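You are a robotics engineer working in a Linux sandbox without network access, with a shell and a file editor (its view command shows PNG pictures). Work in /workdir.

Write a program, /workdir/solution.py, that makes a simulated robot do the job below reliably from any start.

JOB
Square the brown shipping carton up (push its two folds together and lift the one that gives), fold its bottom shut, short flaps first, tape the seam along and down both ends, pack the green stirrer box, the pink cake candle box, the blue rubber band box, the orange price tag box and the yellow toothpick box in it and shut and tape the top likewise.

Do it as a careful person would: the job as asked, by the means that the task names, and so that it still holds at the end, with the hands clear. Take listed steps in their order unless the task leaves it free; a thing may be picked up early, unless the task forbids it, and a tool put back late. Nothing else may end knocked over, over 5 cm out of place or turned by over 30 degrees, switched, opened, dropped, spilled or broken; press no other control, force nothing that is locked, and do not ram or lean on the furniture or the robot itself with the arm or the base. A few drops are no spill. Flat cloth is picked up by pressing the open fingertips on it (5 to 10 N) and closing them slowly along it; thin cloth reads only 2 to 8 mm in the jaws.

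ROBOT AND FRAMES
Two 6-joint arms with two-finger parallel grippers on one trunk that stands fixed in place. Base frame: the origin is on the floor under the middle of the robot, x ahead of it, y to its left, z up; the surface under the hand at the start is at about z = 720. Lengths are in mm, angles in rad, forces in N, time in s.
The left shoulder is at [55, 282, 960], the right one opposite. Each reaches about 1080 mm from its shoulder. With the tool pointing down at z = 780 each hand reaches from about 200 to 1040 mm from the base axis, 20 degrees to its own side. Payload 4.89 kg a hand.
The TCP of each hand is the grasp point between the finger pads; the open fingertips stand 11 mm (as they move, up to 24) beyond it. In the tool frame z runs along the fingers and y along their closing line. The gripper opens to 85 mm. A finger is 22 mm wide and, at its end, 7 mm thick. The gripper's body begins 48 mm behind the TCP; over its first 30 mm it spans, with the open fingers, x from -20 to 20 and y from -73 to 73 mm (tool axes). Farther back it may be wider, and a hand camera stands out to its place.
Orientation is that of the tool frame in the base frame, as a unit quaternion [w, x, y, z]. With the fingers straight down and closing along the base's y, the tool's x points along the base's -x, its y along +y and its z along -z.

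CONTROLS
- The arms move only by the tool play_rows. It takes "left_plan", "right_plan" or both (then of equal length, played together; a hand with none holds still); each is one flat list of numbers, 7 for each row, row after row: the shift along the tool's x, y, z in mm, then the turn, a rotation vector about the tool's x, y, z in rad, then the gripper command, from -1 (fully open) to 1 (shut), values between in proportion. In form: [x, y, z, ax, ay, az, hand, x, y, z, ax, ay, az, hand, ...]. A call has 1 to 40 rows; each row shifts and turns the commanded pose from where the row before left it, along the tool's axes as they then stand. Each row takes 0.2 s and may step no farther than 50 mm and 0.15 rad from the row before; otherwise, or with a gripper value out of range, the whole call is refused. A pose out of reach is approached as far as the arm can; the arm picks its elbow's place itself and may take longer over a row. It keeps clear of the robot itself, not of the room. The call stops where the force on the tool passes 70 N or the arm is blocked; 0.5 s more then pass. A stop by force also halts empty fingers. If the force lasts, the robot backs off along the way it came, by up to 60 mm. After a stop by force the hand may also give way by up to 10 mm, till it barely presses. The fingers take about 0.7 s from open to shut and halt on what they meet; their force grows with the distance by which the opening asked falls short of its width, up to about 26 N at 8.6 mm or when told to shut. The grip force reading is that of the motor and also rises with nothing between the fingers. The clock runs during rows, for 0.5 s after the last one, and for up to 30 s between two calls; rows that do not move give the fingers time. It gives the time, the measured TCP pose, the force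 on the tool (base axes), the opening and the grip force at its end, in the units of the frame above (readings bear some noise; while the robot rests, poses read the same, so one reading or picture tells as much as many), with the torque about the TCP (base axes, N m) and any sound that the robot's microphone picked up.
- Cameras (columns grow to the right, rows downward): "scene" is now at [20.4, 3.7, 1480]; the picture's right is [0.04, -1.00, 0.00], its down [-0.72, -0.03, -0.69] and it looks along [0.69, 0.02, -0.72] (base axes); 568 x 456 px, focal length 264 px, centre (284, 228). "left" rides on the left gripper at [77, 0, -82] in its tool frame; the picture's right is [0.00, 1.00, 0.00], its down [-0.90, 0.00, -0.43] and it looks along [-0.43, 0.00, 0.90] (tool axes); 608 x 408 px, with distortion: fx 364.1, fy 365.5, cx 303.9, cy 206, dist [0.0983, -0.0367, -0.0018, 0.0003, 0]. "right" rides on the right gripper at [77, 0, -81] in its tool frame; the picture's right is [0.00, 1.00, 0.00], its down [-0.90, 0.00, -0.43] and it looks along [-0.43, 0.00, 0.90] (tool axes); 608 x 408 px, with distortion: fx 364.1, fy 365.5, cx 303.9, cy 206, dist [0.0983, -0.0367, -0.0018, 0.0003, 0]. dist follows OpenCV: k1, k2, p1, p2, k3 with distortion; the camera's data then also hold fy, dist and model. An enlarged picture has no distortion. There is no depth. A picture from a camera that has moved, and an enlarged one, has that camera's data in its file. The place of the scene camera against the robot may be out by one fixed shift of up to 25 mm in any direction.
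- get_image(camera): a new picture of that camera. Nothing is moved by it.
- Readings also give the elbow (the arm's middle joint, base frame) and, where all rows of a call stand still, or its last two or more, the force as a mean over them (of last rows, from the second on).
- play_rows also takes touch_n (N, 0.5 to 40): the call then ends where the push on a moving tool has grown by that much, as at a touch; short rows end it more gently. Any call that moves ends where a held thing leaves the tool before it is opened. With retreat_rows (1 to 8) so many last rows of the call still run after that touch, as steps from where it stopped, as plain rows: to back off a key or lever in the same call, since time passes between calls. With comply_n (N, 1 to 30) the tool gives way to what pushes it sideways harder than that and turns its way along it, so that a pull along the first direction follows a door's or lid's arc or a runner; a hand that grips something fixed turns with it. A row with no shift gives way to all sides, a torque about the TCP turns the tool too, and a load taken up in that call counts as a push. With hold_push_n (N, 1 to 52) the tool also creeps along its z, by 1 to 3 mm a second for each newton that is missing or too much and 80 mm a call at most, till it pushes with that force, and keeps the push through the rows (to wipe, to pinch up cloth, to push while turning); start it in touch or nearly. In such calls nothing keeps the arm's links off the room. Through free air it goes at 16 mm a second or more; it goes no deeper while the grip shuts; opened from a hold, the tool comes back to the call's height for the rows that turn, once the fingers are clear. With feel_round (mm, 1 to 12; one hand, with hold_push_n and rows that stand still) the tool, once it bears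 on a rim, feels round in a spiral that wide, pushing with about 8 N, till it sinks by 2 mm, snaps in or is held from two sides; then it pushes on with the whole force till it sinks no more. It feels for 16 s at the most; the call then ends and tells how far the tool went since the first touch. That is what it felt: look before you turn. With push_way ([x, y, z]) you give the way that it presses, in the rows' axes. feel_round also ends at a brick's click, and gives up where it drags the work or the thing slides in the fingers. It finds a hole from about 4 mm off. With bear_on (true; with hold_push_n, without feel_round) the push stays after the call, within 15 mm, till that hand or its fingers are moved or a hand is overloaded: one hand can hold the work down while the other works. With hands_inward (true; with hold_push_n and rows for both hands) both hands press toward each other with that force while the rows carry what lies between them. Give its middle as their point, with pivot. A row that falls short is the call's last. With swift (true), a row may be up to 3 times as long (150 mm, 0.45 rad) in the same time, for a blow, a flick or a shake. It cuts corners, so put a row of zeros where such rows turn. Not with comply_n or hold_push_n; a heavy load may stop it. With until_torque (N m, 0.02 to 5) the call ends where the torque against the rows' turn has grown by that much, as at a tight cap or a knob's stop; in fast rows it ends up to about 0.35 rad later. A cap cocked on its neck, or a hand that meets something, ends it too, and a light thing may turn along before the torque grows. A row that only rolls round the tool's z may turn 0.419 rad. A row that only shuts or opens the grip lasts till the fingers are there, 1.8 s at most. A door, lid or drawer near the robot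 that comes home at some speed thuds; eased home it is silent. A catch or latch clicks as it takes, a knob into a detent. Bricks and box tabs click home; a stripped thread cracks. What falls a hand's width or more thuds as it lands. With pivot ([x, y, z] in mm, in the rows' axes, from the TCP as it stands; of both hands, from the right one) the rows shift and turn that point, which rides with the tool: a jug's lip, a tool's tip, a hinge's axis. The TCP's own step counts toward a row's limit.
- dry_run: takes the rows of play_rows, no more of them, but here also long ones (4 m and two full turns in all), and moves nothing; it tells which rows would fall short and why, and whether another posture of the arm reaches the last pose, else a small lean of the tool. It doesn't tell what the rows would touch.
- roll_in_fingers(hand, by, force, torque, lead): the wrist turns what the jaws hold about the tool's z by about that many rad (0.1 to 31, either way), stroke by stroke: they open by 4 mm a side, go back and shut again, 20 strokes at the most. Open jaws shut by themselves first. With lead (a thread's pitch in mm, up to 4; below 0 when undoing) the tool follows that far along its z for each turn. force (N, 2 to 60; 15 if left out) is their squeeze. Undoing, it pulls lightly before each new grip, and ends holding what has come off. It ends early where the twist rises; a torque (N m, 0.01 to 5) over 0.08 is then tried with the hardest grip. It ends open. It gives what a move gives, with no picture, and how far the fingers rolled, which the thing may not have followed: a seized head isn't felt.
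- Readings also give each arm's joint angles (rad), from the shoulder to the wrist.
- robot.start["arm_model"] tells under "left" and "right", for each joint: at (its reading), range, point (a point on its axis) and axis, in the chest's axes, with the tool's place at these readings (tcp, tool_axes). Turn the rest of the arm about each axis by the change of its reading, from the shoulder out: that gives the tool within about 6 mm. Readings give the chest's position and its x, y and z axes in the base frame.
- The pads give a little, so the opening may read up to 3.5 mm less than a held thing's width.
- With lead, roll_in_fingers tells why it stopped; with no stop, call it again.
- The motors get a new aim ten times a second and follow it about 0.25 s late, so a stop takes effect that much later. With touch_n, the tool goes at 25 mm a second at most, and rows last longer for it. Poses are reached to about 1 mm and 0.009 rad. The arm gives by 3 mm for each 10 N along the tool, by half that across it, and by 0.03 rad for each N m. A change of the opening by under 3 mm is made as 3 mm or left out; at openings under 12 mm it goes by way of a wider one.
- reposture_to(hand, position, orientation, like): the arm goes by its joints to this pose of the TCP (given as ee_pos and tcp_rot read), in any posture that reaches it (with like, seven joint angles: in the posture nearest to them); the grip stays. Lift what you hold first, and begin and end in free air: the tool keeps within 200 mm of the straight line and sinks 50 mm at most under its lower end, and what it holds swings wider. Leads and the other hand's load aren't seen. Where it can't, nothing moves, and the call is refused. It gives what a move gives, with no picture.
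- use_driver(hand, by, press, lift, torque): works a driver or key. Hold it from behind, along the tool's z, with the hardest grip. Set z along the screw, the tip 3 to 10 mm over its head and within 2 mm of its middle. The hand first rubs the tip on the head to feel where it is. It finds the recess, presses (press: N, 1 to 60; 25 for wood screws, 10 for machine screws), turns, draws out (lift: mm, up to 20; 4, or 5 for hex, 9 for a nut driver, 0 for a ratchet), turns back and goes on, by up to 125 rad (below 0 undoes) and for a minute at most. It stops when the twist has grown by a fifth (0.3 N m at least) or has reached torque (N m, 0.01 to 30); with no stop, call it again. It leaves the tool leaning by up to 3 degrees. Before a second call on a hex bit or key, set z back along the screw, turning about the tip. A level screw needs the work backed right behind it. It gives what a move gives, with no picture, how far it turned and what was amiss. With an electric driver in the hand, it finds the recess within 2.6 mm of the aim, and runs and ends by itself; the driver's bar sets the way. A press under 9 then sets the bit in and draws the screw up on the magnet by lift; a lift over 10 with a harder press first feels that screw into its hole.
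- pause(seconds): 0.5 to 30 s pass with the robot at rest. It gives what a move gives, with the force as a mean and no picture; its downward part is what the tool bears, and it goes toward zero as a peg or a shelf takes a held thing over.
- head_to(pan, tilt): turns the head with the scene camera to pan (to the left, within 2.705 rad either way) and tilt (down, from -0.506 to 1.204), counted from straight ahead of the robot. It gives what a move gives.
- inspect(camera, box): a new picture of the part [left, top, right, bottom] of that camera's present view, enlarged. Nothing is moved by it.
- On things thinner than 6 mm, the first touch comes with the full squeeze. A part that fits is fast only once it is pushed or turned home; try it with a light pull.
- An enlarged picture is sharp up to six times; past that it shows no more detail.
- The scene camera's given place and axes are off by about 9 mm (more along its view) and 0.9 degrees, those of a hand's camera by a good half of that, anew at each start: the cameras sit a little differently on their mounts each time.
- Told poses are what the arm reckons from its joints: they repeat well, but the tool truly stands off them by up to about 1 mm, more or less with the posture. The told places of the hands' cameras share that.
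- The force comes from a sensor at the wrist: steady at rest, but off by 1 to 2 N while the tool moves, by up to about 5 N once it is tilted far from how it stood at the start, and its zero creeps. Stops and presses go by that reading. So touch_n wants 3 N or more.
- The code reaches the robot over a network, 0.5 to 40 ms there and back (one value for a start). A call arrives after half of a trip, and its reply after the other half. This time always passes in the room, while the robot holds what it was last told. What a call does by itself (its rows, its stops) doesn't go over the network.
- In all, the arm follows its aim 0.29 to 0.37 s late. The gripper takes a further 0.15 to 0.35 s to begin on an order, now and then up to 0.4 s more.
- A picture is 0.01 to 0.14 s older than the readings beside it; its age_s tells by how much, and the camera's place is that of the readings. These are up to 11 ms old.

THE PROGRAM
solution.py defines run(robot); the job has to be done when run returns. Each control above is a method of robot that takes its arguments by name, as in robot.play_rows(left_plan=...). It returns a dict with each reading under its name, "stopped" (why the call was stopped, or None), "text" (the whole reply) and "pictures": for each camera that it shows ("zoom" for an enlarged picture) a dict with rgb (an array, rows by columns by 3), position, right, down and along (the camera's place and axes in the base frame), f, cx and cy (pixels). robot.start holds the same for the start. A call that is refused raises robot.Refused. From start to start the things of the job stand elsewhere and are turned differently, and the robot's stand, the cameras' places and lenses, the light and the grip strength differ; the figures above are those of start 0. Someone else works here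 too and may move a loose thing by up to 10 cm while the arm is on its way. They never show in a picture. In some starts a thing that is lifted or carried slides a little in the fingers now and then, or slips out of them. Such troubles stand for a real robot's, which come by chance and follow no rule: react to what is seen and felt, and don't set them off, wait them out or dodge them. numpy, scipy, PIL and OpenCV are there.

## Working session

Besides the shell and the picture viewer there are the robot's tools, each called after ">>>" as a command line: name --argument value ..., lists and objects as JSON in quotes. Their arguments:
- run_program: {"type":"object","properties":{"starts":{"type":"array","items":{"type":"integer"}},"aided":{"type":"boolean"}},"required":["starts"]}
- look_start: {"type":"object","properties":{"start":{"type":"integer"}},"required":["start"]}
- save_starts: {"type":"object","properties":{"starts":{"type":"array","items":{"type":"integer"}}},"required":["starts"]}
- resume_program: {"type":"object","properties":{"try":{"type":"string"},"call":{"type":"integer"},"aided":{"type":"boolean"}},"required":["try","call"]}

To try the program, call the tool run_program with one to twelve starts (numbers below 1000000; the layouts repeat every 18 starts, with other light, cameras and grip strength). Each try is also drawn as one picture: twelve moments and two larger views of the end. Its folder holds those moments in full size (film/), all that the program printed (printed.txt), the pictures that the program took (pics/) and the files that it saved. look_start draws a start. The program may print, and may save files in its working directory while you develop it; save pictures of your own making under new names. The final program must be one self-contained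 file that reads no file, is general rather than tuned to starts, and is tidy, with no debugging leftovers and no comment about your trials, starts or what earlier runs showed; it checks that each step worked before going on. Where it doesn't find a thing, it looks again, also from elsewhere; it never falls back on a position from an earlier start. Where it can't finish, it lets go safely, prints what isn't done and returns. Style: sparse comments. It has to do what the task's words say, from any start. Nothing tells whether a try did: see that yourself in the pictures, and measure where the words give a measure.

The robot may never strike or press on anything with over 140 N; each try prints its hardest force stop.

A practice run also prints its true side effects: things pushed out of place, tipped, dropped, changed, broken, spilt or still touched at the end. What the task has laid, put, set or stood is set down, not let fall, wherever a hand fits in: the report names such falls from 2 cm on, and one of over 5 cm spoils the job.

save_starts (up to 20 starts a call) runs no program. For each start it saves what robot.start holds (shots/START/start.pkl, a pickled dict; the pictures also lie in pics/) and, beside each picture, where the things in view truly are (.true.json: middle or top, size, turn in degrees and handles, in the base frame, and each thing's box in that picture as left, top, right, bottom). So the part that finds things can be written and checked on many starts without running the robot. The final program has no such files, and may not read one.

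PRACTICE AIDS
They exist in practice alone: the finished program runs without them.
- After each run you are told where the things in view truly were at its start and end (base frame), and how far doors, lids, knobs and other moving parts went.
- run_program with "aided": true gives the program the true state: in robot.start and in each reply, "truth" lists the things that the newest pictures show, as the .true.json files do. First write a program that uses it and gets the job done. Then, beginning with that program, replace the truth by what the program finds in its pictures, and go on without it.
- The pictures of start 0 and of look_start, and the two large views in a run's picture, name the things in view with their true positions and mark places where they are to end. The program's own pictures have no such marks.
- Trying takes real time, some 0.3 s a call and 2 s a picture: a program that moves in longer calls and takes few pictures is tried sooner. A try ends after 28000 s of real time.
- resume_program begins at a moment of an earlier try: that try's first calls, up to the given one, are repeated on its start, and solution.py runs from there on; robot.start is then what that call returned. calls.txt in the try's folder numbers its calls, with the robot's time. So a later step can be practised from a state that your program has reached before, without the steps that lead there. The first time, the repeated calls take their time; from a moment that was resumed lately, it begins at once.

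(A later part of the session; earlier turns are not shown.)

```bash
cd /workdir; cat dev/job.py | head -420
```

```text
# ---------------------------------------------------------------- the job

FOOT = 90.  # where the lower middle crease of the flat carton ends, from its middle
BITE = 17.  # how far the fingertips reach down the goods
HAND_OUTLINE = np.array([(x, s * y, z) for s in (1, -1) for x, y, z in (
    (11, 38, 21), (-11, 38, 21), (14, 60, -27), (-14, 60, -27), (20, 68, -80), (-20, 68, -80),
    (-53, 25, -83), (-53, 25, -120), (100, 20, -85), (100, 20, -116))], float)
CARRY = TABLE + SHUT_END + OPEN_END + 45


def on_flap(angle, radius, lean=0.):
    """(inward, up) from the hinge of a fingertip that pushes a flap's outer face; 0 degrees is upright."""
    if angle >= -lean:
        return V(radius * sin(angle) - SKIN * cos(angle), radius * cos(angle) + SKIN * sin(angle))
    return on_flap(angle, FLAP, -angle) + (FLAP - radius) * V(sin(lean), -cos(lean))


def arc(start, end, step=8.):
    return np.linspace(start, end, int(np.ceil(abs(end - start) / step)) + 1)[1:]


def in_reach(hand, pose):
    wrist = pose[0] - 242 * pose[1][:, 2]
    return np.linalg.norm(wrist - V(60, 420 * SIDE[hand], 960)) < 897


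class Job:
    def __init__(self, robot):
        self.arms = Arms(robot)
        self.eyes = Eyes(robot, self.arms)
        self.put_back = self.gun_way = None

    def both(self, *pairs, **options):
        return self.arms.move(*map(list, zip(*pairs)), **options)

    def clear(self):
        """Hands high, out of the scene camera's way."""
        self.arms.move(left=(V(660, 300, TABLE + 450), DOWN, OPEN), right=(V(660, -260, TABLE + 450), DOWN, OPEN))

    def park(self):
        """Fingers down beside the carton: the way between postures that lie half a turn apart."""
        self.arms.move(**{h: (V(self.edge + 90, self.lane + SIDE[h] * 240, TABLE + 260), DOWN) for h in HANDS})

    def survey(self):
        a, e = self.arms, self.eyes
        for distance in (380, 340, 420):
            self.clear()
            whole = e.table()
            rough = e.boards(whole)
            sightings = [(h, e.scene(board_model(h)(rough[h]), 50)) for h in HANDS]
            for turn, back, inward in ((50, 20, -10), (0, 0, 60), (-90, 20, 40)):
                a.move(**{h: looking_at(V(rough[h][0] - back, rough[h][1] - SIDE[h] * inward, BOARD_TOP),
                                        Rz(SIDE[h] * turn) @ DOWN, distance) for h in HANDS})
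                sightings += zip(HANDS, e.hands(*HANDS))
            self.boards = e.calibrate(sightings, rough)
            self.edge = self.boards and e.front_edge(whole, self.boards['left'](-160, 0)[0])
            if self.edge:
                break
            e.forget()
        else:
            raise Trouble('the goods boards and the table edge were not found')
        self.gun = e.gun(whole)
        self.lane = max(-118., (self.boards['left'](0, -75)[1] + self.boards['right'](0, 55)[1]) / 2)
        self.spot = np.clip(700., self.edge + 100, self.edge + 140), self.lane
        log('survey', self.edge, self.lane, self.gun and (self.gun.o, self.gun.yaw))

    def at_spot(self, height):
        return Frame((*self.spot, TABLE + height), 0)

    def see_carton(self, model, guess, more, hands=()):
        """Finds the carton again; returns its frame and its further figures."""
        x = self.eyes.carton(model, guess, more, hands)
        if x is None:
            if hands:
                self.arms.move(right=looking_at(guess(-30, 0, SHUT_END), flat_side('right', 30), 380))
            else:
                self.park()
                self.arms.move(**{h: looking_at(guess.o, flat_side(h, 15), 440) for h in HANDS})
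            x = self.eyes.carton(model, guess, more, HANDS)
            if not hands:
                self.park()
        if x is None:
            raise Trouble('the carton is not to be seen as it should be')
        return Frame((x[0], x[1], guess.o[2]), x[2]), x[3:]

    def see_standing(self, guess, *flaps, hands=()):
        box, more = self.see_carton(standing_model(guess.o[2] - TABLE), guess, (0, *flaps), hands)
        if abs(more[0]) > 12:
            raise Trouble('the carton is out of square')
        box.flaps = more[1:]
        return box

    # ---- squaring up

    def see_flat(self):
        flat = self.eyes.flat()
        if not flat:
            self.clear()
            flat = self.eyes.flat()
        if not flat:
            raise Trouble('the flat carton was not found')
        return flat

    def lay_out(self):
        """Slides the flat carton to where there is room for a hand at each fold."""
        a, board = self.arms, self.boards['right']
        goal = Frame((board(-90, 55)[0] + 12, max(board(-90, 55)[1], board(50, 55)[1]) + 179, TABLE), 0)
        grip = lambda f, z: tip_at(f(0, 0, z), f.R @ DOWN, OPEN)
        flat = self.see_flat()
        for tries in range(7):
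            miss = goal.o - flat.o
            if np.all(abs(V(*miss[:2], flat.yaw)) < V(5, 3, 1.5) * (1 + 0.15 * max(0, tries - 2))):
                return flat
            a.move(right=[grip(flat, 120), grip(flat, 26)] if a.aim['right'][0][2] > TABLE + 150 else grip(flat, 26))
            before, flat = flat, self.see_flat()
            if not flat.near(before, 10, 4) or not a.move(right=grip(flat, 2), step=5, touch=4):
                a.move(right=grip(before, 160))
                continue
            z = a.aim['right'][0][2] - reach(OPEN) - TABLE - 5
            end = Frame(goal.o + np.clip(0.08 * miss, -8, 8), np.clip(-0.2 * flat.yaw, -2, 2))
            a.move(right=[grip(flat, z), grip(end, z)], step=14, turn=0.04)
            a.move(right=grip(end, 70))
            flat = self.see_flat()
        raise Trouble('the flat carton could not be slid into place')

    def square_up(self):
        for _ in range(3):
            flat = self.lay_out()
            if self.push_open(flat):
                guess = Frame(flat(0, FOOT - 55, END_WALL), flat.yaw)
                self.box, (skew,) = self.see_carton(lying_model(OPEN_END), guess, (0,))
                if abs(skew) > 20:
                    raise Trouble('the carton sprang back')
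                return
        raise Trouble('the flat carton does not stay in its place')

    def push_open(self, flat):
        """Pushes the folds together, lifts the left one, and bends the creases past square so that they stay."""
        a = self.arms

        def fold(hand, y, z, lean):
            x, gap = (-4, 44.) if hand == 'left' else (-32, SHUT)
            return tip_at(flat(x, y, z), flat.R @ flat_side(hand, lean), gap, -11)

        a.move(left=[fold('left', 179, 90, 2), fold('left', 179, 18, 2)],
               right=[fold('right', -183, 90, -1), fold('right', -183, 18, -1)])
        again = self.eyes.flat()
        if again and not again.near(flat, 7, 3):
            a.move(**{h: a.by(h, 150 * UP) for h in HANDS})
            self.park()
            return False
        a.move(left=fold('left', 179, -4, 2), step=4, touch=3)
        floor = a.pose('left')[0][2] - fold('left', 179, 0.5, 2)[0][2]
        log('floor', floor)
        a.move(left=fold('left', 179, floor + 3.5, 2), right=fold('right', -183, floor + 1.2, -1), step=8)

        def opened(angle):
            """The hands at the two folds, with the left wall pair standing at this angle."""
            foot = V(np.interp(angle, [0, 20, 80], [-35, -35, FOOT]), 3.5)
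            high, low = foot + 210 * V(cos(angle), sin(angle)), foot - V(140, 0)
            span = np.linalg.norm(high - low)
            press = max(5., span - 328) / 2
            high = high + (low - high) / span * press
            lean = np.interp(angle, [0, 30, 100], [-1, -1, 42])
            lift = 1.2 + 22 * max(0., sin(lean))
            slack = 3.5 * sin(angle) - min(press, np.interp(angle, [40, 90], [12, 1])) + lift * max(0., -cos(angle))
            return fold('left', high[0], floor + high[1], 2), fold('right', low[0] - slack, floor + lift, lean)

        a.move(*opened(0), step=3)
        log('push', a.force('left'), a.force('right'))
        for angles in (arc(0, 12, 2), arc(12, 40, 4), arc(40, 100, 5)):
            self.both(*map(opened, angles), step=20)
            log('opened', angles[-1], a.force('left'), a.force('right'), note(self))

        def on_top(angle, above):
            point = flat(-4, FOOT + 210 * cos(angle) - 45, floor + 3.5 + 210 * sin(angle) + above)
            return tip_at(point, flat.R @ flat_side('right', 32), 44., 11)

        a.move(right=[fold('right', -112, 60, 30), fold('right', -120, 240, 22), on_top(100, 40), on_top(100, 14)])
        log('alone', a.force('left'), note(self))
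        free = a.force('right')
        if not a.move(right=on_top(100, -8), step=3, touch=3):
            raise Trouble('the carton did not stand up')
        top = (a.aim['right'][0] - on_top(100, 0)[0])[2] - 3
        a.move(right=on_top(100, top), step=3)
        log('top', top, a.force('left'), a.force('right'), note(self))
        a.move(left=[a.by('left', V(0, 15, 5)), a.by('left', V(0, 70, 40))], step=20)
        log('right alone', a.force('right'), note(self))
        for angle in arc(100, 134, 4):
            # With less weight on it, the carton would roll over instead of bending.
            top -= np.clip(0.3 * (5 - (a.force('right') - free)[2]), -0.3, 0.7)
            a.move(right=on_top(angle, top))
            log('over', angle, top, a.force('right') - free, note(self) if angle > 124 else '')
        a.rest(8)
        a.move(right=[on_top(t, top) for t in arc(134, 86, 4)])
        log('back', a.force('right'), note(self))
        a.move(right=[on_top(84, 10), on_top(84, 50)], step=10)
        self.park()
        log('rest', note(self))
        return True

    # ---- turning over

    def tumble(self, start, goal, below, ahead, roll=-45, nearer=0.):
        """Takes the carton between both hands and turns it by a quarter, its near end going up."""
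        a = self.arms

        def palms(frame, roll, half, turned=0.):
            poses, (along, _, high) = [], Ry(turned) @ V(-nearer, 0, 0)
            for s in (1, -1):
                out, up = V(0, s, 0), Ry(roll) @ UP
                z, x = -cos(30) * out - sin(30) * up, -sin(30) * out + cos(30) * up
                poses.append(tip_at(frame(along, s * half, high), frame.R @ np.array([x, np.cross(z, x), z]).T, 50., 11))
            return poses

        raised = lambda f, z: Frame(f.o + z * UP, f.yaw)
        hold = HALF_Y + SKIN - 4
        self.both(palms(raised(start, 110), roll / 2, 120), palms(start, roll, 100))
        self.both(palms(start, roll, hold), step=6)
        log('squeeze', a.force('left'), a.force('right'))
        way = []
        for t in np.r_[0, arc(0, 90, 7.5)]:
            o = start.o + (goal.o - start.o) * t / 90
            o[2] = TABLE + below * cos(t) + ahead * sin(t) + 8
            way.append(palms(Frame(o, start.yaw + (goal.yaw - start.yaw) * t / 90), t + roll, hold, t))
        self.both(*way, step=30)
        log('turned', a.force('left'), a.force('right'))
        self.both(palms(raised(goal, -0.5), 90 + roll, hold, 90), step=3)
        self.both(palms(goal, 90 + roll, 85, 90), step=6)
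        self.both(palms(raised(goal, 100), 10, 120))
        log('tumbled', note(self))

    def stand_bottom_up(self):
        self.tumble(self.box, self.at_spot(OPEN_END), END_WALL, OPEN_END)
        self.park()
        self.box = self.see_standing(self.at_spot(OPEN_END), 0, 0)

    def turn_over(self):
        self.park()
        self.tumble(self.see_standing(self.box), self.at_spot(END_WALL), OPEN_END, END_WALL)
        lying, _ = self.see_carton(lying_model(SHUT_END), self.at_spot(END_WALL), (0,))
        self.tumble(lying, self.at_spot(SHUT_END), END_WALL, SHUT_END, -60, 15)
        self.park()
        self.box = self.see_standing(self.at_spot(SHUT_END), 0, 0)

    # ---- flaps

    def rest_beside(self, *hands):
        self.arms.move(**{h: (self.box(-20, SIDE[h] * 250, OPEN_END + 80), flat_side(h)) for h in hands or HANDS})

    def spread(self):
        """Bends the long flaps outward, which makes room for the hands' cameras."""
        a, box = self.arms, self.box

        def inside(angle, radius=50., clear=0.):
            out, up = on_flap(angle, radius) - V(clear, 0)
            return [tip_at(box(0, SIDE[h] * (HALF_Y + out), LONG_HINGE + up), box.R @ flat_side(h, 22), SHUT, 11)
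                    for h in HANDS]

        self.both(inside(0, 130, 0), inside(0, 90, 16), inside(0, 50, 16))
        self.both(*map(inside, arc(0, 100)), step=15)
        log('spread', a.force('left'), a.force('right'), note(self))
        self.both(*map(inside, arc(100, 40, 10)), inside(15, 130))
        self.rest_beside()
        self.box = self.see_standing(box, -47, -47)

    def gather(self):
        """Brings the spread long flaps upright again."""
        a, box = self.arms, self.box

        def outside(angle, clear=0.):
            inward, up = on_flap(angle, 58) - V(clear, 0)
            return [tip_at(box(0, SIDE[h] * (HALF_Y - inward), LONG_HINGE + up), box.R @ flat_side(h, 3), SHUT, -11)
                    for h in HANDS]

        self.both([shifted(p, 90 * UP) for p in outside(-65, 12)], outside(-65, 12))
        self.both(*map(outside, arc(-65, 6)), step=12)
        log('gather', a.force('left'), a.force('right'), note(self))
        a.rest(4)
        self.both(*map(outside, arc(6, -45, 10)), [shifted(p, 80 * UP) for p in outside(-45, 12)])
        self.box = self.see_standing(box, -10, -10)

    def shut(self):
        """Folds the short flaps, then the long ones; ends with the left hand holding both long flaps down."""
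        a, box = self.arms, self.box

        def near(angle, radius=62., clear=0.):
            inward, up = on_flap(angle, radius) - V(clear, 0)
            return tip_at(box(inward - HALF_X, 34, SHORT_HINGE + up), box.R @ flat_side('left', 12), OPEN, 11, -OPEN / 2)

        def far(angle, radius=44., clear=0.):
            inward, up = on_flap(angle, radius) - V(clear, 0)
            return tip_at(box(HALF_X - inward, -40, SHORT_HINGE + up), box.R @ flat_side('right', 12), SHUT, 11, 6.5)

        def backing(angle, radius=48., clear=0.):
            inward, up = on_flap(angle, radius) - V(clear, 0)
            aside = np.interp(angle, [8, 48], [11, 0])  # keeps this wrist off the other arm's elbow
            R = box.R @ Ry(angle) @ Rx(-aside) @ Ry(-42 - angle) @ DOWN
            return tip_at(box(inward - HALF_X, -5, SHORT_HINGE + up), R, 54., -11)

        a.move(left=[shifted(backing(0, 90, 50), V(0, 120, 0)), backing(0, 60, 40), backing(0, 48, 16)],
               right=[shifted(far(0, 100), V(-40, -160, 0)), shifted(far(0, 50, 20), V(0, -100, 0)), far(0, 44, 20)])
        log('ready', note(self))
        a.move(left=[backing(t) for t in np.r_[0, arc(0, 48)]], right=[far(t) for t in np.r_[0, arc(0, 48)]], step=10)
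        log('half', a.force('left'), a.force('right'), note(self))
        a.move(right=[far(t) for t in arc(48, 94)], step=15)
        log('far', a.force('left'), a.force('right'), note(self))
        a.move(left=[backing(t) for t in arc(48, 8, 10)] + [backing(0, 110, 20), near(0, 125, 10), near(0, 52, 10)])
        log('again', a.force('left'), a.force('right'), note(self))
        a.move(left=[near(t, np.interp(t, [0, 48], [52, 62])) for t in arc(0, 90, 7)], step=15)
        log('near', a.force('left'), a.force('right'), note(self))
        a.move(right=[far(94, 44), shifted(far(90), V(0, -5, 95))], left=shifted(near(90), -3.5 * UP))
        log('short', a.force('left'), a.lag('left'), note(self))

        def right_flap(angle, press):
            """The fingers' end bears on the flap's top edge, which keeps the carton from sliding away."""
            lean = np.clip(33 - angle, 22, 55)
            radius = np.interp(angle, [50, 90], [FLAP, 50])
            touch = min(11, (FLAP - radius) / sin(angle + lean)) if angle + lean < 90 else -11
            off = SKIN + touch * cos(angle + lean)
            inward, up = radius * sin(angle) - off * cos(angle), radius * cos(angle) + off * sin(angle)
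            R = box.R @ flat_side('right', lean)
            return tip_at(box(30, inward - HALF_Y, LONG_HINGE + up) + press * R[:, 2], R, SHUT)

        left_start, right_start = box.flaps
        start = right_flap(right_start, -30)
        a.move(right=[(V(*start[0][:2], box.o[2] + OPEN_END + 70), start[1]), start, right_flap(right_start, -8)])
        a.move(right=right_flap(right_start, 3.5), step=3)
        log('edge', a.force('left'), a.force('right'), note(self))
        for angles in (arc(right_start, 20, 5), arc(20, 50, 6), arc(50, 90, 6)):
            a.move(right=[right_flap(t, 3.5) for t in angles], step=15)
            log('right flap', a.force('left'), a.force('right'), note(self))
        a.move(right=a.by('right', -3.5 * UP), step=3)
        log('right flap', a.force('left'), a.force('right'), note(self))

        def left_flap(angle, clear=0.):
            inward, up = on_flap(angle, np.interp(angle, [20, 80], [58, 45])) - V(clear, 0)
            return tip_at(box(-80, HALF_Y - inward, LONG_HINGE + up), box.R @ Ry(-30) @ DOWN, 54., 11, 27)

        start = left_flap(left_start, 14)
        a.move(left=[a.by('left', V(0, 8, 100)), (V(*start[0][:2], box.o[2] + OPEN_END + 45), *start[1:]), start])
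        free = a.force('left')
        a.move(left=[left_flap(t) for t in arc(left_start, 40)], step=15)
        log('left half', a.force('left'), a.force('right'), note(self))
        a.move(left=[left_flap(t) for t in arc(40, 90)] + [shifted(left_flap(90), -6 * UP)], step=15)
        a.move(right=a.by('right', V(0, -50, 70)))
        self.bear(free, 17)
        log('left flap', a.force('left'), a.lag('left'), note(self))
        a.move(right=looking_at(box(30, 0, SHUT_END), flat_side('right', 15), 330) + (OPEN,))
        if abs(a.pose('left')[0][2] - left_flap(90)[0][2]) > 9:
            raise Trouble('the flaps do not lie flat')
        self.box = self.see_standing(box, hands=HANDS)

    # ---- taping

    def take_gun(self):
        a, e = self.arms, self.eyes
        for tries in range(5):
            guess = self.gun.o if self.gun else self.boards['right'](50, -170)
            a.move(right=looking_at(guess, Rz(-20) @ DOWN, 330 if self.gun else 450) + (OPEN,))
            self.gun = e.gun(*e.hands('right'))
            if not self.gun:
                a.move(right=(V(660, -260, TABLE + 450), DOWN))
                self.gun = e.gun(e.table()) or e.gun(*e.hands('right'))
                continue
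            gun = self.gun
            log('gun at', gun.o, gun.yaw)
            # Turned to the right as far as it may be, so that the wrist keeps off the wall.
            p, R = gun(*GUN_GRIP), Rz(np.clip(-7, gun.yaw - 15, gun.yaw)) @ GUN_AXES
            above, close = (p + V(20, 50, 105), R, 60.), (p + V(-10, 0, 50), R, 60.)
            a.move(right=above)
            view, = e.hands('right')
            if view.share(view.mask('red'), gun(*HUB) + grid([-20, 0, 20], [-20, 0, 20], [0])) < 0.6:
                continue
            a.move(right=close)
            if not a.move(right=(p,), step=20, touch=8):
                a.grip('right', SHUT)
            log('gun', a.gap('right'), a.force('right'))
            if abs(a.gap('right') - HANDLE_GAP) > 3:
                a.grip('right', 60.)
                a.move(right=[close, above])
                continue
            upright = V(self.edge + 170, self.lane - 185, TABLE + 420), Ry(85) @ Rx(90) @ GUN_AXES
            way = [(p, R), (p + V(0, 0, 50), R), (p + V(20, 60, 95), R), upright]
            self.gun_way, self.put_back = self.gun_way or way, self.put_gun
            for pose in way[1:]:
                if self.has_gun():
                    a.move(right=pose)
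            if self.has_gun():
                return
        raise Trouble('the tape gun could not be taken')

    def has_gun(self):
        if self.arms.gap('right') < HANDLE_GAP - 7:
            self.put_back = None
        return self.put_back is not None

    def put_gun(self):
        a, self.put_back = self.arms, None
        p = self.gun_way[0][0]
        a.move(right=self.gun_way[:0:-1] + [(p + 24 * UP,)])
        a.move(right=(p - 10 * UP,), step=3, touch=4)
        log('gun down', a.aim['right'][0] - p)
        a.grip('right', 60.)
        a.move(right=[(p + V(-10, 0, 50),), (p + V(20, 50, 105),), (p + V(20, 150, 200), DOWN)])

    def bear(self, free, force):
        """The left hand presses down with this force."""
        a = self.arms
        for _ in range(6):
            missing = force - (a.force('left') - free)[2]
            if abs(missing) < 2:
                break
            a.move(left=a.by('left', -np.clip(missing / 2.4, -4, 4) * UP), step=4)
        self.holding = a.aim['left']

    def hold(self, pose, force):
        """The left hand comes down on the shut flaps."""
```

```bash
cd /workdir; sed -n 420,720p dev/job.py
```

```text
        """The left hand comes down on the shut flaps."""
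        a = self.arms
        a.move(left=[shifted(pose, 50 * UP), shifted(pose, 12 * UP)])
        free = a.force('left')
        a.move(left=shifted(pose, -3 * UP), step=4)
        self.bear(free, force)

    def hold_seam(self):
        self.hold(tip_at(self.box(-80, 0, SHUT_END), self.box.R @ Ry(-30) @ DOWN, 54., 11), 17)

    def gun_in_hand(self):
        """How far the gun has turned between the fingers, and the way from its roller to the grip."""
        a = self.arms
        for shift in (V(0, 0, 0), V(-40, -40, -20), V(20, -50, 30)):
            a.move(right=shifted(self.gun_way[-1], shift))
            a.rest()
            p, R = a.pose('right')
            axes, lever = R @ GUN_AXES.T, ROLLER - GUN_GRIP
            off = self.eyes.roller(p + axes @ lever, axes)
            if off is not None:
                lever += V(off[0], 0, off[1])
                sag = np.degrees(np.arctan2(-lever[2], lever[0]))
                return sag, -Ry(-sag) @ lever
        raise Trouble('the roller of the tape gun is not to be seen')

    def draw_strip(self):
        """One strip toward the robot: up the far end, along the seam, down the near end. False if none came off."""
        a, box = self.arms, self.box
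        end, top, low = END_WALL + ROLLER_R, SHUT_END + ROLLER_R, SHUT_END - 58
        sag, lever = self.gun_in_hand()
        log('sag', sag, lever)
        a.move(left=self.holding, step=4)  # any stop in between has eased this hand too

        def gun(x, z, lean):
            axes = box.R @ Ry(90 - lean) @ Rx(90)
            return box(x, 0, z) + axes @ lever, axes @ Ry(-sag) @ GUN_AXES, SHUT

        def roller():
            p, R = a.pose('right')
            return box.local(p - R @ (Ry(-sag) @ GUN_AXES).T @ lever)

        def roll(stations, into, give, off):
            """Runs the roller through (x, z, lean, force); off is how far the aim lies inside the face."""
            for i, (x, z, lean, force) in enumerate(stations):
                for _ in range(9):
                    a.move(right=gun(*V(x, z) + off * into, lean), step=7)
                    push = -(box.R.T @ (a.force('right') - free))[[0, 2]] @ into
                    log('  roll %.0f %.0f off %.1f push %.1f gap %.1f' % (x, z, off, push, a.gap('right')), roller(), a.force('left'))
                    off += give * np.clip(force - push, -4, 4) + (2 if push < 1 else 0)
                    if abs(force - push) < 1.5 or i and push > 3:
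                        break
                else:
                    raise Trouble('the roller does not bear on the carton')
            return off

        a.move(right=[gun(end + 14, top + 35, 5), gun(end + 14, low, 5)])
        free = a.force('right')
        roll([(end, z, 5, 5.5) for z in (low, low + 18, low + 36, low + 50)], V(-1, 0), 1.4, 4)
        far = roller()[0] - ROLLER_R + 2.5
        a.move(right=[gun(far + 14, low + 52, 5), gun(far + 14, top + 6, 5), gun(far - 10, top + 6, 8)], step=7)
        free = a.force('right')
        down = roll([(far - x, top, 8, 9) for x in (10, 45, 75, 105, 135)], V(0, -1), 0.42, 2)
        beside = box(40, 165, SHUT_END + 95), box.R @ flat_side('left', 25), OPEN
        a.move(left=[a.by('left', V(-15, 0, 40)), shifted(beside, V(-110, 0, 0)), beside])
        if not self.eyes.any_tape(box, range(45, 100, 10), [0]):
            a.move(left=[shifted(beside, V(-110, 0, 0)), (box(-110, 40, SHUT_END + 80), box.R @ Ry(-30) @ DOWN, 54.)])
            self.hold_seam()
            a.move(right=gun(far - 120, top + 45, 5))
            return False
        down = roll([(far - x, top, t, f) for x, t, f in ((145, 12, 8.5), (165, 24, 8), (185, 36, 7), (205, 48, 6.5))], V(0, -1), 0.45, down)
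        self.hold(tip_at(box(35, 40, SHUT_END), box.R @ flat_side('left', 25), 54., 11), 16)
        near = far - 2 * END_WALL
        a.move(right=[gun(near - 10, top - down, 48), gun(near - 20, top - down - 2, 48), gun(near - 20, SHUT_END - 6, 48)], step=5)
        free = a.force('right')
        roll([(near - ROLLER_R, z, 48, 5.5) for z in (SHUT_END - 7, low + 36, low + 18, low)], V(1, 0), 1.1, 4)
        a.move(right=[gun(near - 26, low, 48), gun(near - 38, low + 12, 36), gun(near - 38, SHUT_END - 10, 22), gun(near - 35, top + 45, 5)], step=25)
        a.move(left=[a.by('left', V(0, 10, 30)), a.by('left', V(-40, 170, 100))])
        a.move(right=self.gun_way[-1])
        return True

    def strip_lies(self):
        """Whether tape shows along the seam and down both ends."""
        a, e = self.arms, self.eyes
        self.box = box = self.see_standing(self.box)
        view = e.scene(standing_model(box.o[2] - TABLE)((*box.o[:2], box.yaw, 0)), 10)
        if min(*e.taped(view, box, range(-98, 99, 7), [0]), *e.taped(view, box, [-END_WALL], range(-38, -7, 5))) < 0.6:
            return False
        beside, R = a.aim['left'], box.R @ Ry(-25) @ Rz(180) @ DOWN
        a.move(left=(box(END_WALL + 58, 95, SHUT_END + 160) - R @ CAMERA, R, SHUT))
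        far_end = e.any_tape(box, [END_WALL], range(-38, -13, 6))
        a.move(left=beside)
        return far_end

    def tape(self):
        a = self.arms
        for _ in range(3):
            if not self.has_gun():
                self.take_gun()
            try:
                if not self.draw_strip():
                    continue
            except Trouble:
                if self.has_gun():
                    raise
                a.move(right=a.by('right', 80 * UP))
                continue
            if self.strip_lies():
                return self.put_gun()
            a.move(left=(self.box(-110, 40, SHUT_END + 90), self.box.R @ Ry(-30) @ DOWN, 54.))
            self.hold_seam()
        raise Trouble('the tape does not lie along the whole seam')

    # ---- packing

    def seek(self, name, tops, stage):
        """Looks for one of the goods, more thoroughly at each stage."""
        a, e = self.arms, self.eyes
        levels = BOARD_TOP, TABLE
        if stage == 0:
            return e.goods(name, [e.table()], enough=0.7)
        if stage == 2:
            a.move(left=(self.box(0, 0, OPEN_END + 90), flat_side('left'), OPEN))
            views, levels = e.hands('left'), {TABLE + 4 * SKIN, *tops.values()}
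        else:
            a.move(**{h: (V(min(self.boards[h].o[0], 800), self.lane + SIDE[h] * (260 if stage == 1 else 190), CARRY + 50 * stage),
                          flat_side(h), OPEN) for h in HANDS})
            views = e.hands(*HANDS) + [e.table()]
        found = e.goods(name, views, levels, fallen=True)
        self.rest_beside()
        return found

    def clears(self, pose):
        """Whether the hand keeps off the open carton and its spread flaps."""
        x, y, z = self.box.local(pose[0] + HAND_OUTLINE @ pose[1].T).T
        return not np.any((abs(x) < END_WALL + 6) & (abs(y) < HALF_Y + 8 + np.clip(z - 30, 0, 52)) & (z < OPEN_END))

    def grasp(self, hand, thing, size, along=0., play=15.):
        """The poses above and at a box, to take it across its width; they lean as far as reach and room need."""
        level = thing.R @ Rz(wrap(thing.yaw + 90 - 30 * SIDE[hand]) + 30 * SIDE[hand] - thing.yaw) @ flat_side(hand)
        for about_x, about_y in sorted(product(range(-24, 25, 3), range(-33, 34, 3)), key=np.linalg.norm):
            p, R, _ = tip_at(thing(along, 0, size[2] / 2 - BITE), level @ Rx(about_x) @ Ry(about_y), size[1])
            poses = [(p - back * R[:, 2], R, min(OPEN, size[1] + play + abs(about_x) / 3)) for back in (105, 40, 0)]
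            if all(in_reach(hand, pose) and self.clears(pose) for pose in poses):
                return poses

    def nudge(self, hand, thing, size, way):
        """Presses the fingertips on a box and slides it off what crowds it; returns where it should be now."""
        a, shift = self.arms, 28 * way * V(1, 1, 0)
        on_top = tip_at(thing(0, 0, size[2] / 2) - size[1] / 5 * way, a.aim[hand][1], SHUT)
        a.go(hand, [shifted(on_top, 50 * UP), shifted(on_top, 14 * UP)], step=20)
        if a.go(hand, shifted(on_top, -10 * UP), step=3, touch=3):
            a.go(hand, [a.by(hand, -2 * UP), a.by(hand, shift - 2 * UP)], step=6)
        a.go(hand, a.by(hand, 40 * UP))
        return Frame(thing.o + shift, thing.yaw)

    def pick(self, hand, name, thing, size):
        """Takes the box and lifts it; returns its size and its seat in the hand, or None."""
        a, e = self.arms, self.eyes
        hover = lambda point: a.go(hand, (V(min(point[0], 820), point[1], CARRY), flat_side(hand)))
        seat, way_out, play = None, None, 15
        hover(thing.o)
        for _ in range(7):
            poses = self.grasp(hand, thing, size)
            if not poses:
                break
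            a.go(hand, poses[0])
            view, = e.hands(hand)
            before, (thing, size) = thing, e.goods_near(name, thing, size, view) or (None, size)
            poses = thing and self.grasp(hand, thing, size, e.room(thing, size, view), play)
            if not poses:
                break
            if way_out is not None and thing.near(before, 5, 6):
                thing, way_out, play = self.nudge(hand, thing, size, way_out), None, 23
                continue
            way_out = None
            if not thing.near(before, 14, 12):
                continue
            above, close, at = poses
            a.go(hand, close)
            free = a.moment(hand)
            if a.go(hand, at, step=15, touch=5):
                way_out = at[1][:, 1] * np.sign((a.moment(hand) - free) @ at[1][:, 0])
                log(name, 'touch', a.aim[hand][0] - at[0], a.force(hand), 100 * (a.moment(hand) - free), way_out)
                continue
            a.grip(hand, SHUT)
            log(name, 'gap', a.gap(hand), thing.o, thing.yaw)
            if abs(a.gap(hand) - size[1] + 1.5) < 4:
                x, _, z = thing.R[:, 0] @ at[1]
                seat = np.r_[(thing.o - at[0]) @ at[1] * V(1, 0, 1), np.degrees(np.arctan(-z / x))]
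                self.put_back = lambda: self.set_down(hand, above[:2], at, size)
                a.go(hand, above[:2], step=30)
                break
            a.grip(hand, at[2])
        if a.aim[hand][0][2] < TABLE + 100:
            a.go(hand, (a.aim[hand][0] - 80 * a.aim[hand][1][:, 2],))
        hover(a.aim[hand][0])
        if seat is not None and a.gap(hand) > size[1] - 7:
            return size, seat

    def set_down(self, hand, above, at, size):
        a = self.arms
        a.go(hand, [(V(*a.aim[hand][0][:2], CARRY),), (V(*above[0][:2], CARRY),), above])
        a.go(hand, at[:2], step=10, touch=3)
        a.grip(hand, size[1] + 12.)
        a.go(hand, [above, (V(*above[0][:2], CARRY),)])

    def place(self, hand, name, size, seat, end, level):
        """Sets the held box down across the carton, at one end; returns where it is seen there."""
        a, e = self.arms, self.eyes
        for tries in range(3):
            self.box = box = self.see_standing(self.box, *self.box.flaps)
            over = V(*box(-25, 0)[:2], CARRY), box.R @ flat_side(hand)
            a.go(hand, over)
            if a.gap(hand) < size[1] - 7:
                return None
            seat = e.held(name, size, hand, seat)
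            if abs(seat[0]) > 24 or abs(seat[3]) > 30:
                break
            tilt, play = np.clip(seat[3], -6, 6), max(0, 62 - size[0] / 2)
            aside = np.clip(SIDE[hand] * seat[0], -play, play)
            lying = Frame(V(*box(end * min(46, 70 - size[1] / 2), aside)[:2], level + size[2] / 2), box.yaw + 90)
            # The hand leans toward the middle, so that its body clears the end wall.
            for lean in (7, 11, 15)[:2 + end]:
                R = box.R @ Ry(-lean * end) @ flat_side(hand) @ Ry(-tilt)
                p = lying.o + UP * (1.5 + size[1] / 2 * sin(lean) + size[0] / 2 * abs(sin(seat[3] - tilt))) - R @ seat[:3]
                if in_reach(hand, (p, R)):
                    break
            above = p - 105 * R[:, 2], R
            a.go(hand, above, step=25)
            a.go(hand, (p,), step=15, touch=3.5)
            short = a.aim[hand][0][2] - p[2]
            log(name, 'down', short, seat, lean, a.force(hand))
            if short < 10 + 4 * tries:
                a.grip(hand, size[1] + 6.)
                self.put_back = None
                a.go(hand, [(a.aim[hand][0] - 30 * R[:, 2],), above, over], step=30)
                a.go(hand, shifted(over, 25 * UP) + (OPEN,))
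                return e.goods_near(name, lying, size, *e.hands(hand))
            a.go(hand, [above, over], step=25)
            self.rest_beside(hand)
        self.put_back()

    def pack(self):
        """Two stacks, one on each of the bottom's short flaps."""
        self.spread()
        tops = {end: TABLE + 4 * SKIN for end in (1, -1)}
        for name, end in zip(GOODS, (1, -1, 1, -1, -1)):
            found, stage = None, 0
            for _ in range(11):
                if not found:
                    found, stage = self.seek(name, tops, stage % 4), stage + 1
                    continue
                thing, size = found
                x, y, _ = self.box.local(thing.o)
                if abs(x) < HALF_X and abs(y) < HALF_Y:
                    break
                if tops[end] + size[2] > TABLE + SHUT_END + SHORT_HINGE:
                    end = min(tops, key=tops.get)
                hand, found = 'left' if y > 0 else 'right', None
                held = self.pick(hand, name, thing, size)
                if held:
                    found, stage = self.place(hand, name, *held, end, tops[end]), 2
                self.put_back = None
                self.rest_beside(hand)
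            else:
                raise Trouble('the %s box could not be packed' % name)
            points = corners([block(thing.o, thing.R, size)])
            for side in tops:
                if (side * self.box.local(points)[:, 0]).max() > 22:
                    stacked = tops[side] + size[2]
                    tops[side] = stacked if abs(points[:, 2].max() - stacked) < 8 else max(tops[side], points[:, 2].max())
            log(name, 'packed', self.box.local(thing.o), tops, note(self, name))
        self.box = self.see_standing(self.box, *self.box.flaps)
        self.gather()

    def let_go(self):
        """Lays down what is held and takes the hands away."""
        a = self.arms
        raised = lambda hand: a.go(hand, a.by(hand, UP * np.clip(TABLE + 330 - a.aim[hand][0][2], 40, 180)), step=20)
        for action in (lambda: raised('right'), lambda: raised('left'), self.put_back):
            try:
                action and action()
            except (Trouble, a.robot.Refused) as trouble:
                print('While letting go:', trouble)


def run(robot):
    job = Job(robot)
    steps = [('find the things', job.survey), ('square the carton up', job.square_up), ('stand it bottom up', job.stand_bottom_up),
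             ('shut the bottom', job.shut), ('tape the bottom', job.tape), ('turn it over', job.turn_over),
             ('pack the goods', job.pack), ('shut the top', job.shut), ('tape the top', job.tape)]
    for i, (_, step) in enumerate(steps):
        try:
            step()
        except (Trouble, robot.Refused) as trouble:
            job.let_go()
            print('Stopped, because %s. Not done: %s.' % (trouble, ', '.join(name for name, _ in steps[i:])))
            return
    print('The carton is packed, shut and taped.')
```

```bash
cd /workdir; cat dev/sight.py dev/things.py
```

```text
# ---------------------------------------------------------------- pictures

class View:
    """A picture, its camera, and the correction (mm, mrad) of that camera's mount."""

    def __init__(self, picture, fix):
        self.picture, self.fix = picture, fix
        rgb = np.float32(picture['rgb']) / 255
        self.lab, self.hsv = cv2.cvtColor(rgb, cv2.COLOR_RGB2Lab), cv2.cvtColor(rgb, cv2.COLOR_RGB2HSV)
        self.size = V(*rgb.shape[1::-1])
        self.focal, self.centre = V(picture['f'], picture.get('fy', picture['f'])), V(picture['cx'], picture['cy']) - 0.5
        self.lens = V(*picture['dist']) if picture.get('dist') is not None else np.zeros(5)
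        self.told = np.array([picture[k] for k in ('right', 'down', 'along')], float).T

    @property
    def eye(self):
        return self.picture['position'] + self.told @ self.fix[:3]

    @property
    def axes(self):
        return self.told @ Rotation.from_rotvec(self.fix[3:] / 1000).as_matrix()

    def project(self, points):
        x, y, z = np.moveaxis((points - self.eye) @ self.axes, -1, 0)
        x, y = x / np.maximum(z, 1), y / np.maximum(z, 1)
        k1, k2, p1, p2, k3 = self.lens
        r2 = np.minimum(x * x + y * y, 1.5)
        k = 1 + r2 * (k1 + r2 * (k2 + r2 * k3))
        bent = x * k + 2 * p1 * x * y + p2 * (r2 + 2 * x * x), y * k + p1 * (r2 + 2 * y * y) + 2 * p2 * x * y
        return np.stack(bent, -1) * self.focal + self.centre

    def rays(self, pixels):
        flat = cv2.undistortPoints(((pixels - self.centre) / self.focal).reshape(-1, 1, 2), np.eye(3), self.lens)[:, 0]
        return np.c_[flat, np.ones(len(flat))] @ self.axes.T

    def back(self, pixels, level, axis=2):
        rays = self.rays(pixels)
        return self.eye + rays * ((level - self.eye[axis]) / rays[:, axis])[:, None]

    def inside(self, pixels, margin=2):
        return np.all((pixels > margin) & (pixels < self.size - 1 - margin), -1)

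    def scale(self, point):
        """Pixels to the millimetre."""
        return self.focal[0] / ((point - self.eye) @ self.axes[:, 2])

    def mask(self, colour, glare=0.):
        hue, spread, saturation, value = COLOURS[colour]
        h, s, v = np.moveaxis(self.hsv, -1, 0)
        return np.uint8((abs(wrap(h - hue, 360)) < spread) & (s > saturation * (1 - glare)) & (v > value))

    def sample(self, image, pixels):
        grid = np.float32(pixels).reshape(len(pixels), -1, 2)
        return cv2.remap(image, grid, None, cv2.INTER_LINEAR).reshape(pixels.shape[:-1] + image.shape[2:])

    def share(self, mask, points):
        return self.sample(np.float32(mask), self.project(points)[None]).mean()

    def blobs(self, colour, z, least):
        """Pixels of each patch of this colour that covers at least so many square millimetres at height z."""
        mask = cv2.morphologyEx(self.mask(colour), cv2.MORPH_OPEN, np.ones((2, 2), np.uint8))
        count, labels, stats, middles = cv2.connectedComponentsWithStats(cv2.dilate(mask, np.ones((5, 5), np.uint8)))
        found = []
        for i in np.argsort(-stats[:, 4]):
            if i and stats[i, 4] > 40 and self.rays(middles[i])[0, 2] < -0.1:
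                pixels = np.argwhere((labels == i) & (mask > 0))[:, ::-1] - 0.5
                if len(pixels) > least * self.scale(self.back(middles[i], z)[0]) ** 2:
                    found.append(pixels)
        return found


# A shape is a list of blocks, each (middle, axes, half size).

def block(middle, axes, size):
    return middle, axes, V(*size) / 2


def corners(shape):
    signs = np.array(np.meshgrid(*[(-1, 1)] * 3)).reshape(3, -1).T
    return np.vstack([middle + (signs * half) @ axes.T for middle, axes, half in shape])


def hidden(points, eye, shape):
    covered = np.zeros(len(points), bool)
    for middle, axes, half in shape:
        start, way = np.linalg.solve(axes, (points - middle).T).T, np.linalg.solve(axes, (eye - points).T).T
        ends = (V(-1, 1)[:, None, None] * np.maximum(half - 0.3, 0) - start) / (way + 1e-9)
        covered |= np.maximum(ends.min(0).max(1), 0) < ends.max(0).min(1)
    return covered


class Outline:
    """Points on the edges of a shape as one view shows them."""

    def __init__(self, view, shape, spacing=5.):
        self.view, rows = view, []
        for i, (middle, axes, half) in enumerate(shape):
            eye = np.linalg.solve(axes, view.eye - middle)
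            for k in np.flatnonzero(half > 10):
                a, b = (k + 1) % 3, (k + 2) % 3
                for sa, sb in ((1, 1), (1, -1), (-1, 1), (-1, -1)):
                    facing = [s * eye[j] > half[j] for s, j in ((sa, a), (sb, b)) if half.all() or not half[j]]
                    if any(facing):
                        t = np.linspace(-1, 1, int(2 * half[k] / spacing) + 2)[1:-1]
                        row = np.zeros((len(t), 5))
                        row[:, k], row[:, a], row[:, b], row[:, 3], row[:, 4] = t, sa, sb, i, k
                        rows.append(row)
        rows = np.vstack(rows)
        self.local, self.block = rows[:, :3], rows[:, 3].astype(int)
        points = self.points(shape)
        self.pixels = view.project(points)
        along = view.project(points + np.array([s[1].T for s in shape])[self.block, rows[:, 4].astype(int)]) - self.pixels
        self.across = along[:, ::-1] * V(1, -1) / (np.linalg.norm(along, axis=1, keepdims=True) + 1e-9)
        self.scale = view.scale(shape[0][0])
        self.keep(view.inside(self.pixels) & ~hidden(points, view.eye, shape))

    def keep(self, which):
        self.local, self.block, self.pixels, self.across = (a[which] for a in (self.local, self.block, self.pixels, self.across))

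    def points(self, shape):
        middles, axes, halves = (np.array(part)[self.block] for part in zip(*shape))
        return middles + np.einsum('nij,nj->ni', axes, self.local * halves)

    def steps(self, pixels, reach):
        """How sharply the colour changes across the edges, at half pixels to either side of these places."""
        offsets = np.arange(-reach - 1, reach + 1.1, 0.5)
        grid = pixels[:, None, None] + offsets[:, None, None] * self.across[:, None, None]
        grid = grid + V(-2, -1, 0, 1, 2)[:, None] * (self.across[:, ::-1] * V(1, -1))[:, None, None]
        colour = self.view.sample(self.view.lab, grid).mean(2)
        return offsets[2:-2], np.linalg.norm(colour[:, 4:] - colour[:, :-4], axis=2)

    def snap(self, reach):
        """Moves the points onto the picture's edges within reach (mm) and drops those that find none."""
        self.asked = len(self.pixels)
        if not self.asked:
            return self
        reach = max(1.5, round(reach * self.scale))
        offsets, steps = self.steps(self.pixels, reach + 1)
        peaks = (steps[:, 1:-1] >= steps[:, :-2]) & (steps[:, 1:-1] > steps[:, 2:])
        worth = peaks * np.minimum(steps[:, 1:-1], 25) * np.exp(-0.5 * (offsets[1:-1] / reach) ** 2)
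        best, n = worth.argmax(1) + 1, np.arange(len(steps))
        before, at, after = steps[n, best - 1], steps[n, best], steps[n, best + 1]
        shift = offsets[best] + 0.25 * (after - before) / np.maximum(2 * at - before - after, 1e-3)
        self.pixels = self.pixels + shift[:, None] * self.across
        self.keep(worth.max(1) > 3)
        return self

    def misses(self, shape):
        return np.sum((self.view.project(self.points(shape)) - self.pixels) * self.across, 1)

    def found(self, shape):
        return np.sum(abs(self.misses(shape)) < max(1, 1.2 * self.scale))


def search(model, x, views, span, turn, step=3.):
    """Tries the model (x, y, yaw, ...) on a grid of places and turns; returns where its edges show best."""
    x, best = V(*x), (-1, x)
    shifts = np.array(np.meshgrid(*[np.arange(-s, s + 0.1, step) for s in np.broadcast_to(span, 2)])).reshape(2, -1).T
    maps = []
    for view in views:
        soft = cv2.GaussianBlur(view.lab, (0, 0), max(0.8, 0.4 * step * view.scale(model(x)[0][0])))
        du, dv = cv2.Sobel(soft, -1, 1, 0), cv2.Sobel(soft, -1, 0, 1)
        sharp = np.array([np.linalg.norm(du * cos(t) + dv * sin(t), axis=2) for t in range(0, 180, 15)])
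        maps.append(np.tanh(sharp / 20) - np.tanh(np.roll(sharp, 6, 0) / 20) / 2)
    for yaw in np.linspace(-turn, turn, int(turn / 1.5) * 2 + 1):
        trial = x + np.r_[0, 0, yaw, np.zeros(len(x) - 3)]
        shape, score = model(trial), np.zeros(len(shifts))
        for view, sharp in zip(views, maps):
            line = Outline(view, shape, 10.)
            way = np.int32(np.round(np.degrees(np.arctan2(*line.across.T[::-1])) / 15)) % 12
            pixels = view.project(line.points(shape) + np.c_[shifts, np.zeros(len(shifts))][:, None])
            u, v = np.moveaxis(np.int32(np.clip(pixels + 0.5, 0, view.size - 1)), -1, 0)
            score += (sharp[way, v, u] * view.inside(pixels)).sum(1)
        trial[:2] += shifts[score.argmax()]
        best = max(best, (score.max(), trial), key=lambda b: b[0])
    return best[1]


def solve(misses, x, prior, spread):
    residual = lambda p: np.r_[misses(prior + p * spread), p]
    return prior + spread * least_squares(residual, (x - prior) / spread, loss='soft_l1', f_scale=0.5, max_nfev=25).x


def fit(model, x, spread, views, reaches=(4, 3, 2, 1.5)):
    """Draws the model onto the pictures' edges; returns its figures and the share of its edges that were found."""
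    prior = x = V(*x)
    for reach in reaches:
        lines = [Outline(view, model(x)).snap(reach) for view in views]
        misses = lambda p: np.concatenate([line.misses(shape) for shape in [model(p)] for line in lines])
        x = solve(misses, x, prior, V(*spread))
    return x, sum(line.found(model(x)) for line in lines) / max(20, sum(line.asked for line in lines))


# ---------------------------------------------------------------- the things of the job

TABLE = 720.

# The carton: half length and width to the middle of the card, which is 2 * SKIN thick.
HALF_X, HALF_Y, SKIN, FLAP = 106.75, 71.75, 1.75, 70.
SHORT_HINGE, LONG_HINGE = 47., 51.  # from the middle of the walls
OPEN_END, SHUT_END, END_WALL = LONG_HINGE + FLAP, LONG_HINGE + SKIN, HALF_X + SKIN
SHORT_FLAP, LONG_FLAP = 134., 204.

GOODS = {'green': (118, 45, 30), 'pink': (100, 50, 26), 'blue': (75, 52, 34),
         'orange': (82, 40, 28), 'yellow': (75, 42, 30)}
BOARDS, BOARD_TOP = {'left': (330, 150), 'right': (180, 110)}, TABLE + 12

# The gun's frame: x along the handle toward the roller, z up as it lies.
HANDLE, HUB, ROLLER, ROLLER_R = V(-86, -18, 0), V(37.5, 11.5, 27), V(141.5, -49, 0), 12.
GUN_MIDDLE, HANDLE_GAP = TABLE + 29, 22.
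GUN_GRIP, GUN_AXES = V(-50, -18, 2), Ry(-45) @ DOWN

# hue, its spread, least saturation, least value
COLOURS = {'wood': (38, 14, 0.22, 0.35), 'rim': (30, 16, 0.35, 0.12), 'tape': (32, 9, 0.6, 0.12), 'red': (2, 12, 0.55, 0.22),
           'green': (128, 38, 0.19, 0.12), 'pink': (338, 24, 0.17, 0.2), 'blue': (221, 12, 0.3, 0.14),
           'orange': (23, 8, 0.56, 0.25), 'yellow': (50, 11, 0.6, 0.18)}


class Frame:
    def __init__(self, origin, yaw, pitch=0., roll=0.):
        self.o, self.yaw, self.pitch, self.R = V(*origin), yaw, pitch, Rz(yaw) @ Ry(pitch) @ Rx(roll)

    def __call__(self, x, y, z=0.):
        return self.o + self.R @ V(x, y, z)

    def local(self, point):
        return (point - self.o) @ self.R

    def near(self, other, distance, turn):
        return np.linalg.norm((self.o - other.o)[:2]) < distance and abs(wrap(self.yaw - other.yaw)) < turn


# A model makes a shape of its figures, which begin with x, y and yaw.

def board_model(hand):
    return lambda x: [block(V(x[0], x[1], (TABLE + BOARD_TOP) / 2 + sum(x[3:])), Rz(x[2]), (*BOARDS[hand], BOARD_TOP - TABLE))]


def flat_model(x):
    """The two upper panels of the folded carton, which gapes a little."""
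    at = Frame((x[0], x[1], TABLE), x[2])
    return [block(at(0, -70, 12.5), at.R, (2 * OPEN_END, LONG_FLAP, 0)),
            block(at(0, 105, 9.7), at.R @ Rx(-2.3), (2 * (SHORT_HINGE + FLAP), SHORT_FLAP, 0))]


def lying_model(far_end):
    """The carton on an end wall, open toward the robot. Further figure: its skew."""
    def model(x):
        axes = Rz(x[2]) @ np.array([[1, 0, 0], [0, 1, sin(x[3])], [0, 0, cos(x[3])]])
        middle = V(x[0], x[1], TABLE + END_WALL) + axes @ V((far_end - OPEN_END + 2) / 2, 0, 0)
        return [block(middle, axes, (far_end + OPEN_END - 2, 2 * (HALF_Y + SKIN), 2 * END_WALL))]
    return model


def standing_model(lower_end):
    """Further figures: its skew and, unless it is shut, the inward angles of the left and the right flap."""
    def model(x):
        o, R = V(x[0], x[1], TABLE + lower_end), Rz(x[2]) @ np.array([[1, -sin(x[3]), 0], [0, cos(x[3]), 0], [0, 0, 1]])
        low, high, width = 4 - lower_end, SHORT_HINGE + SKIN, 2 * (HALF_Y + SKIN)
        shape = [block(o + UP * (low + high) / 2, R, (2 * END_WALL, width, high - low))]
        for s, angle in zip((1, -1), x[4:]):
            flap = R @ Rx(s * angle)
            shape += [block(o + R @ V(0, s * HALF_Y, LONG_HINGE) + flap[:, 2] * FLAP / 2, flap, (LONG_FLAP, 2 * SKIN, FLAP)),
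                      block(o + R @ V(s * HALF_X, 0, SHORT_HINGE + FLAP / 2), R, (2 * SKIN, SHORT_FLAP, FLAP))]
        return shape if len(x) > 4 else shape + [block(o + UP * LONG_HINGE, R, (LONG_FLAP, width, 2 * SKIN))]
    return model


def goods_model(size):
    """Further figures: z, pitch and roll."""
    return lambda x: [block(V(x[0], x[1], x[3]), Rz(x[2]) @ Ry(x[4]) @ Rx(x[5]), size)]
```

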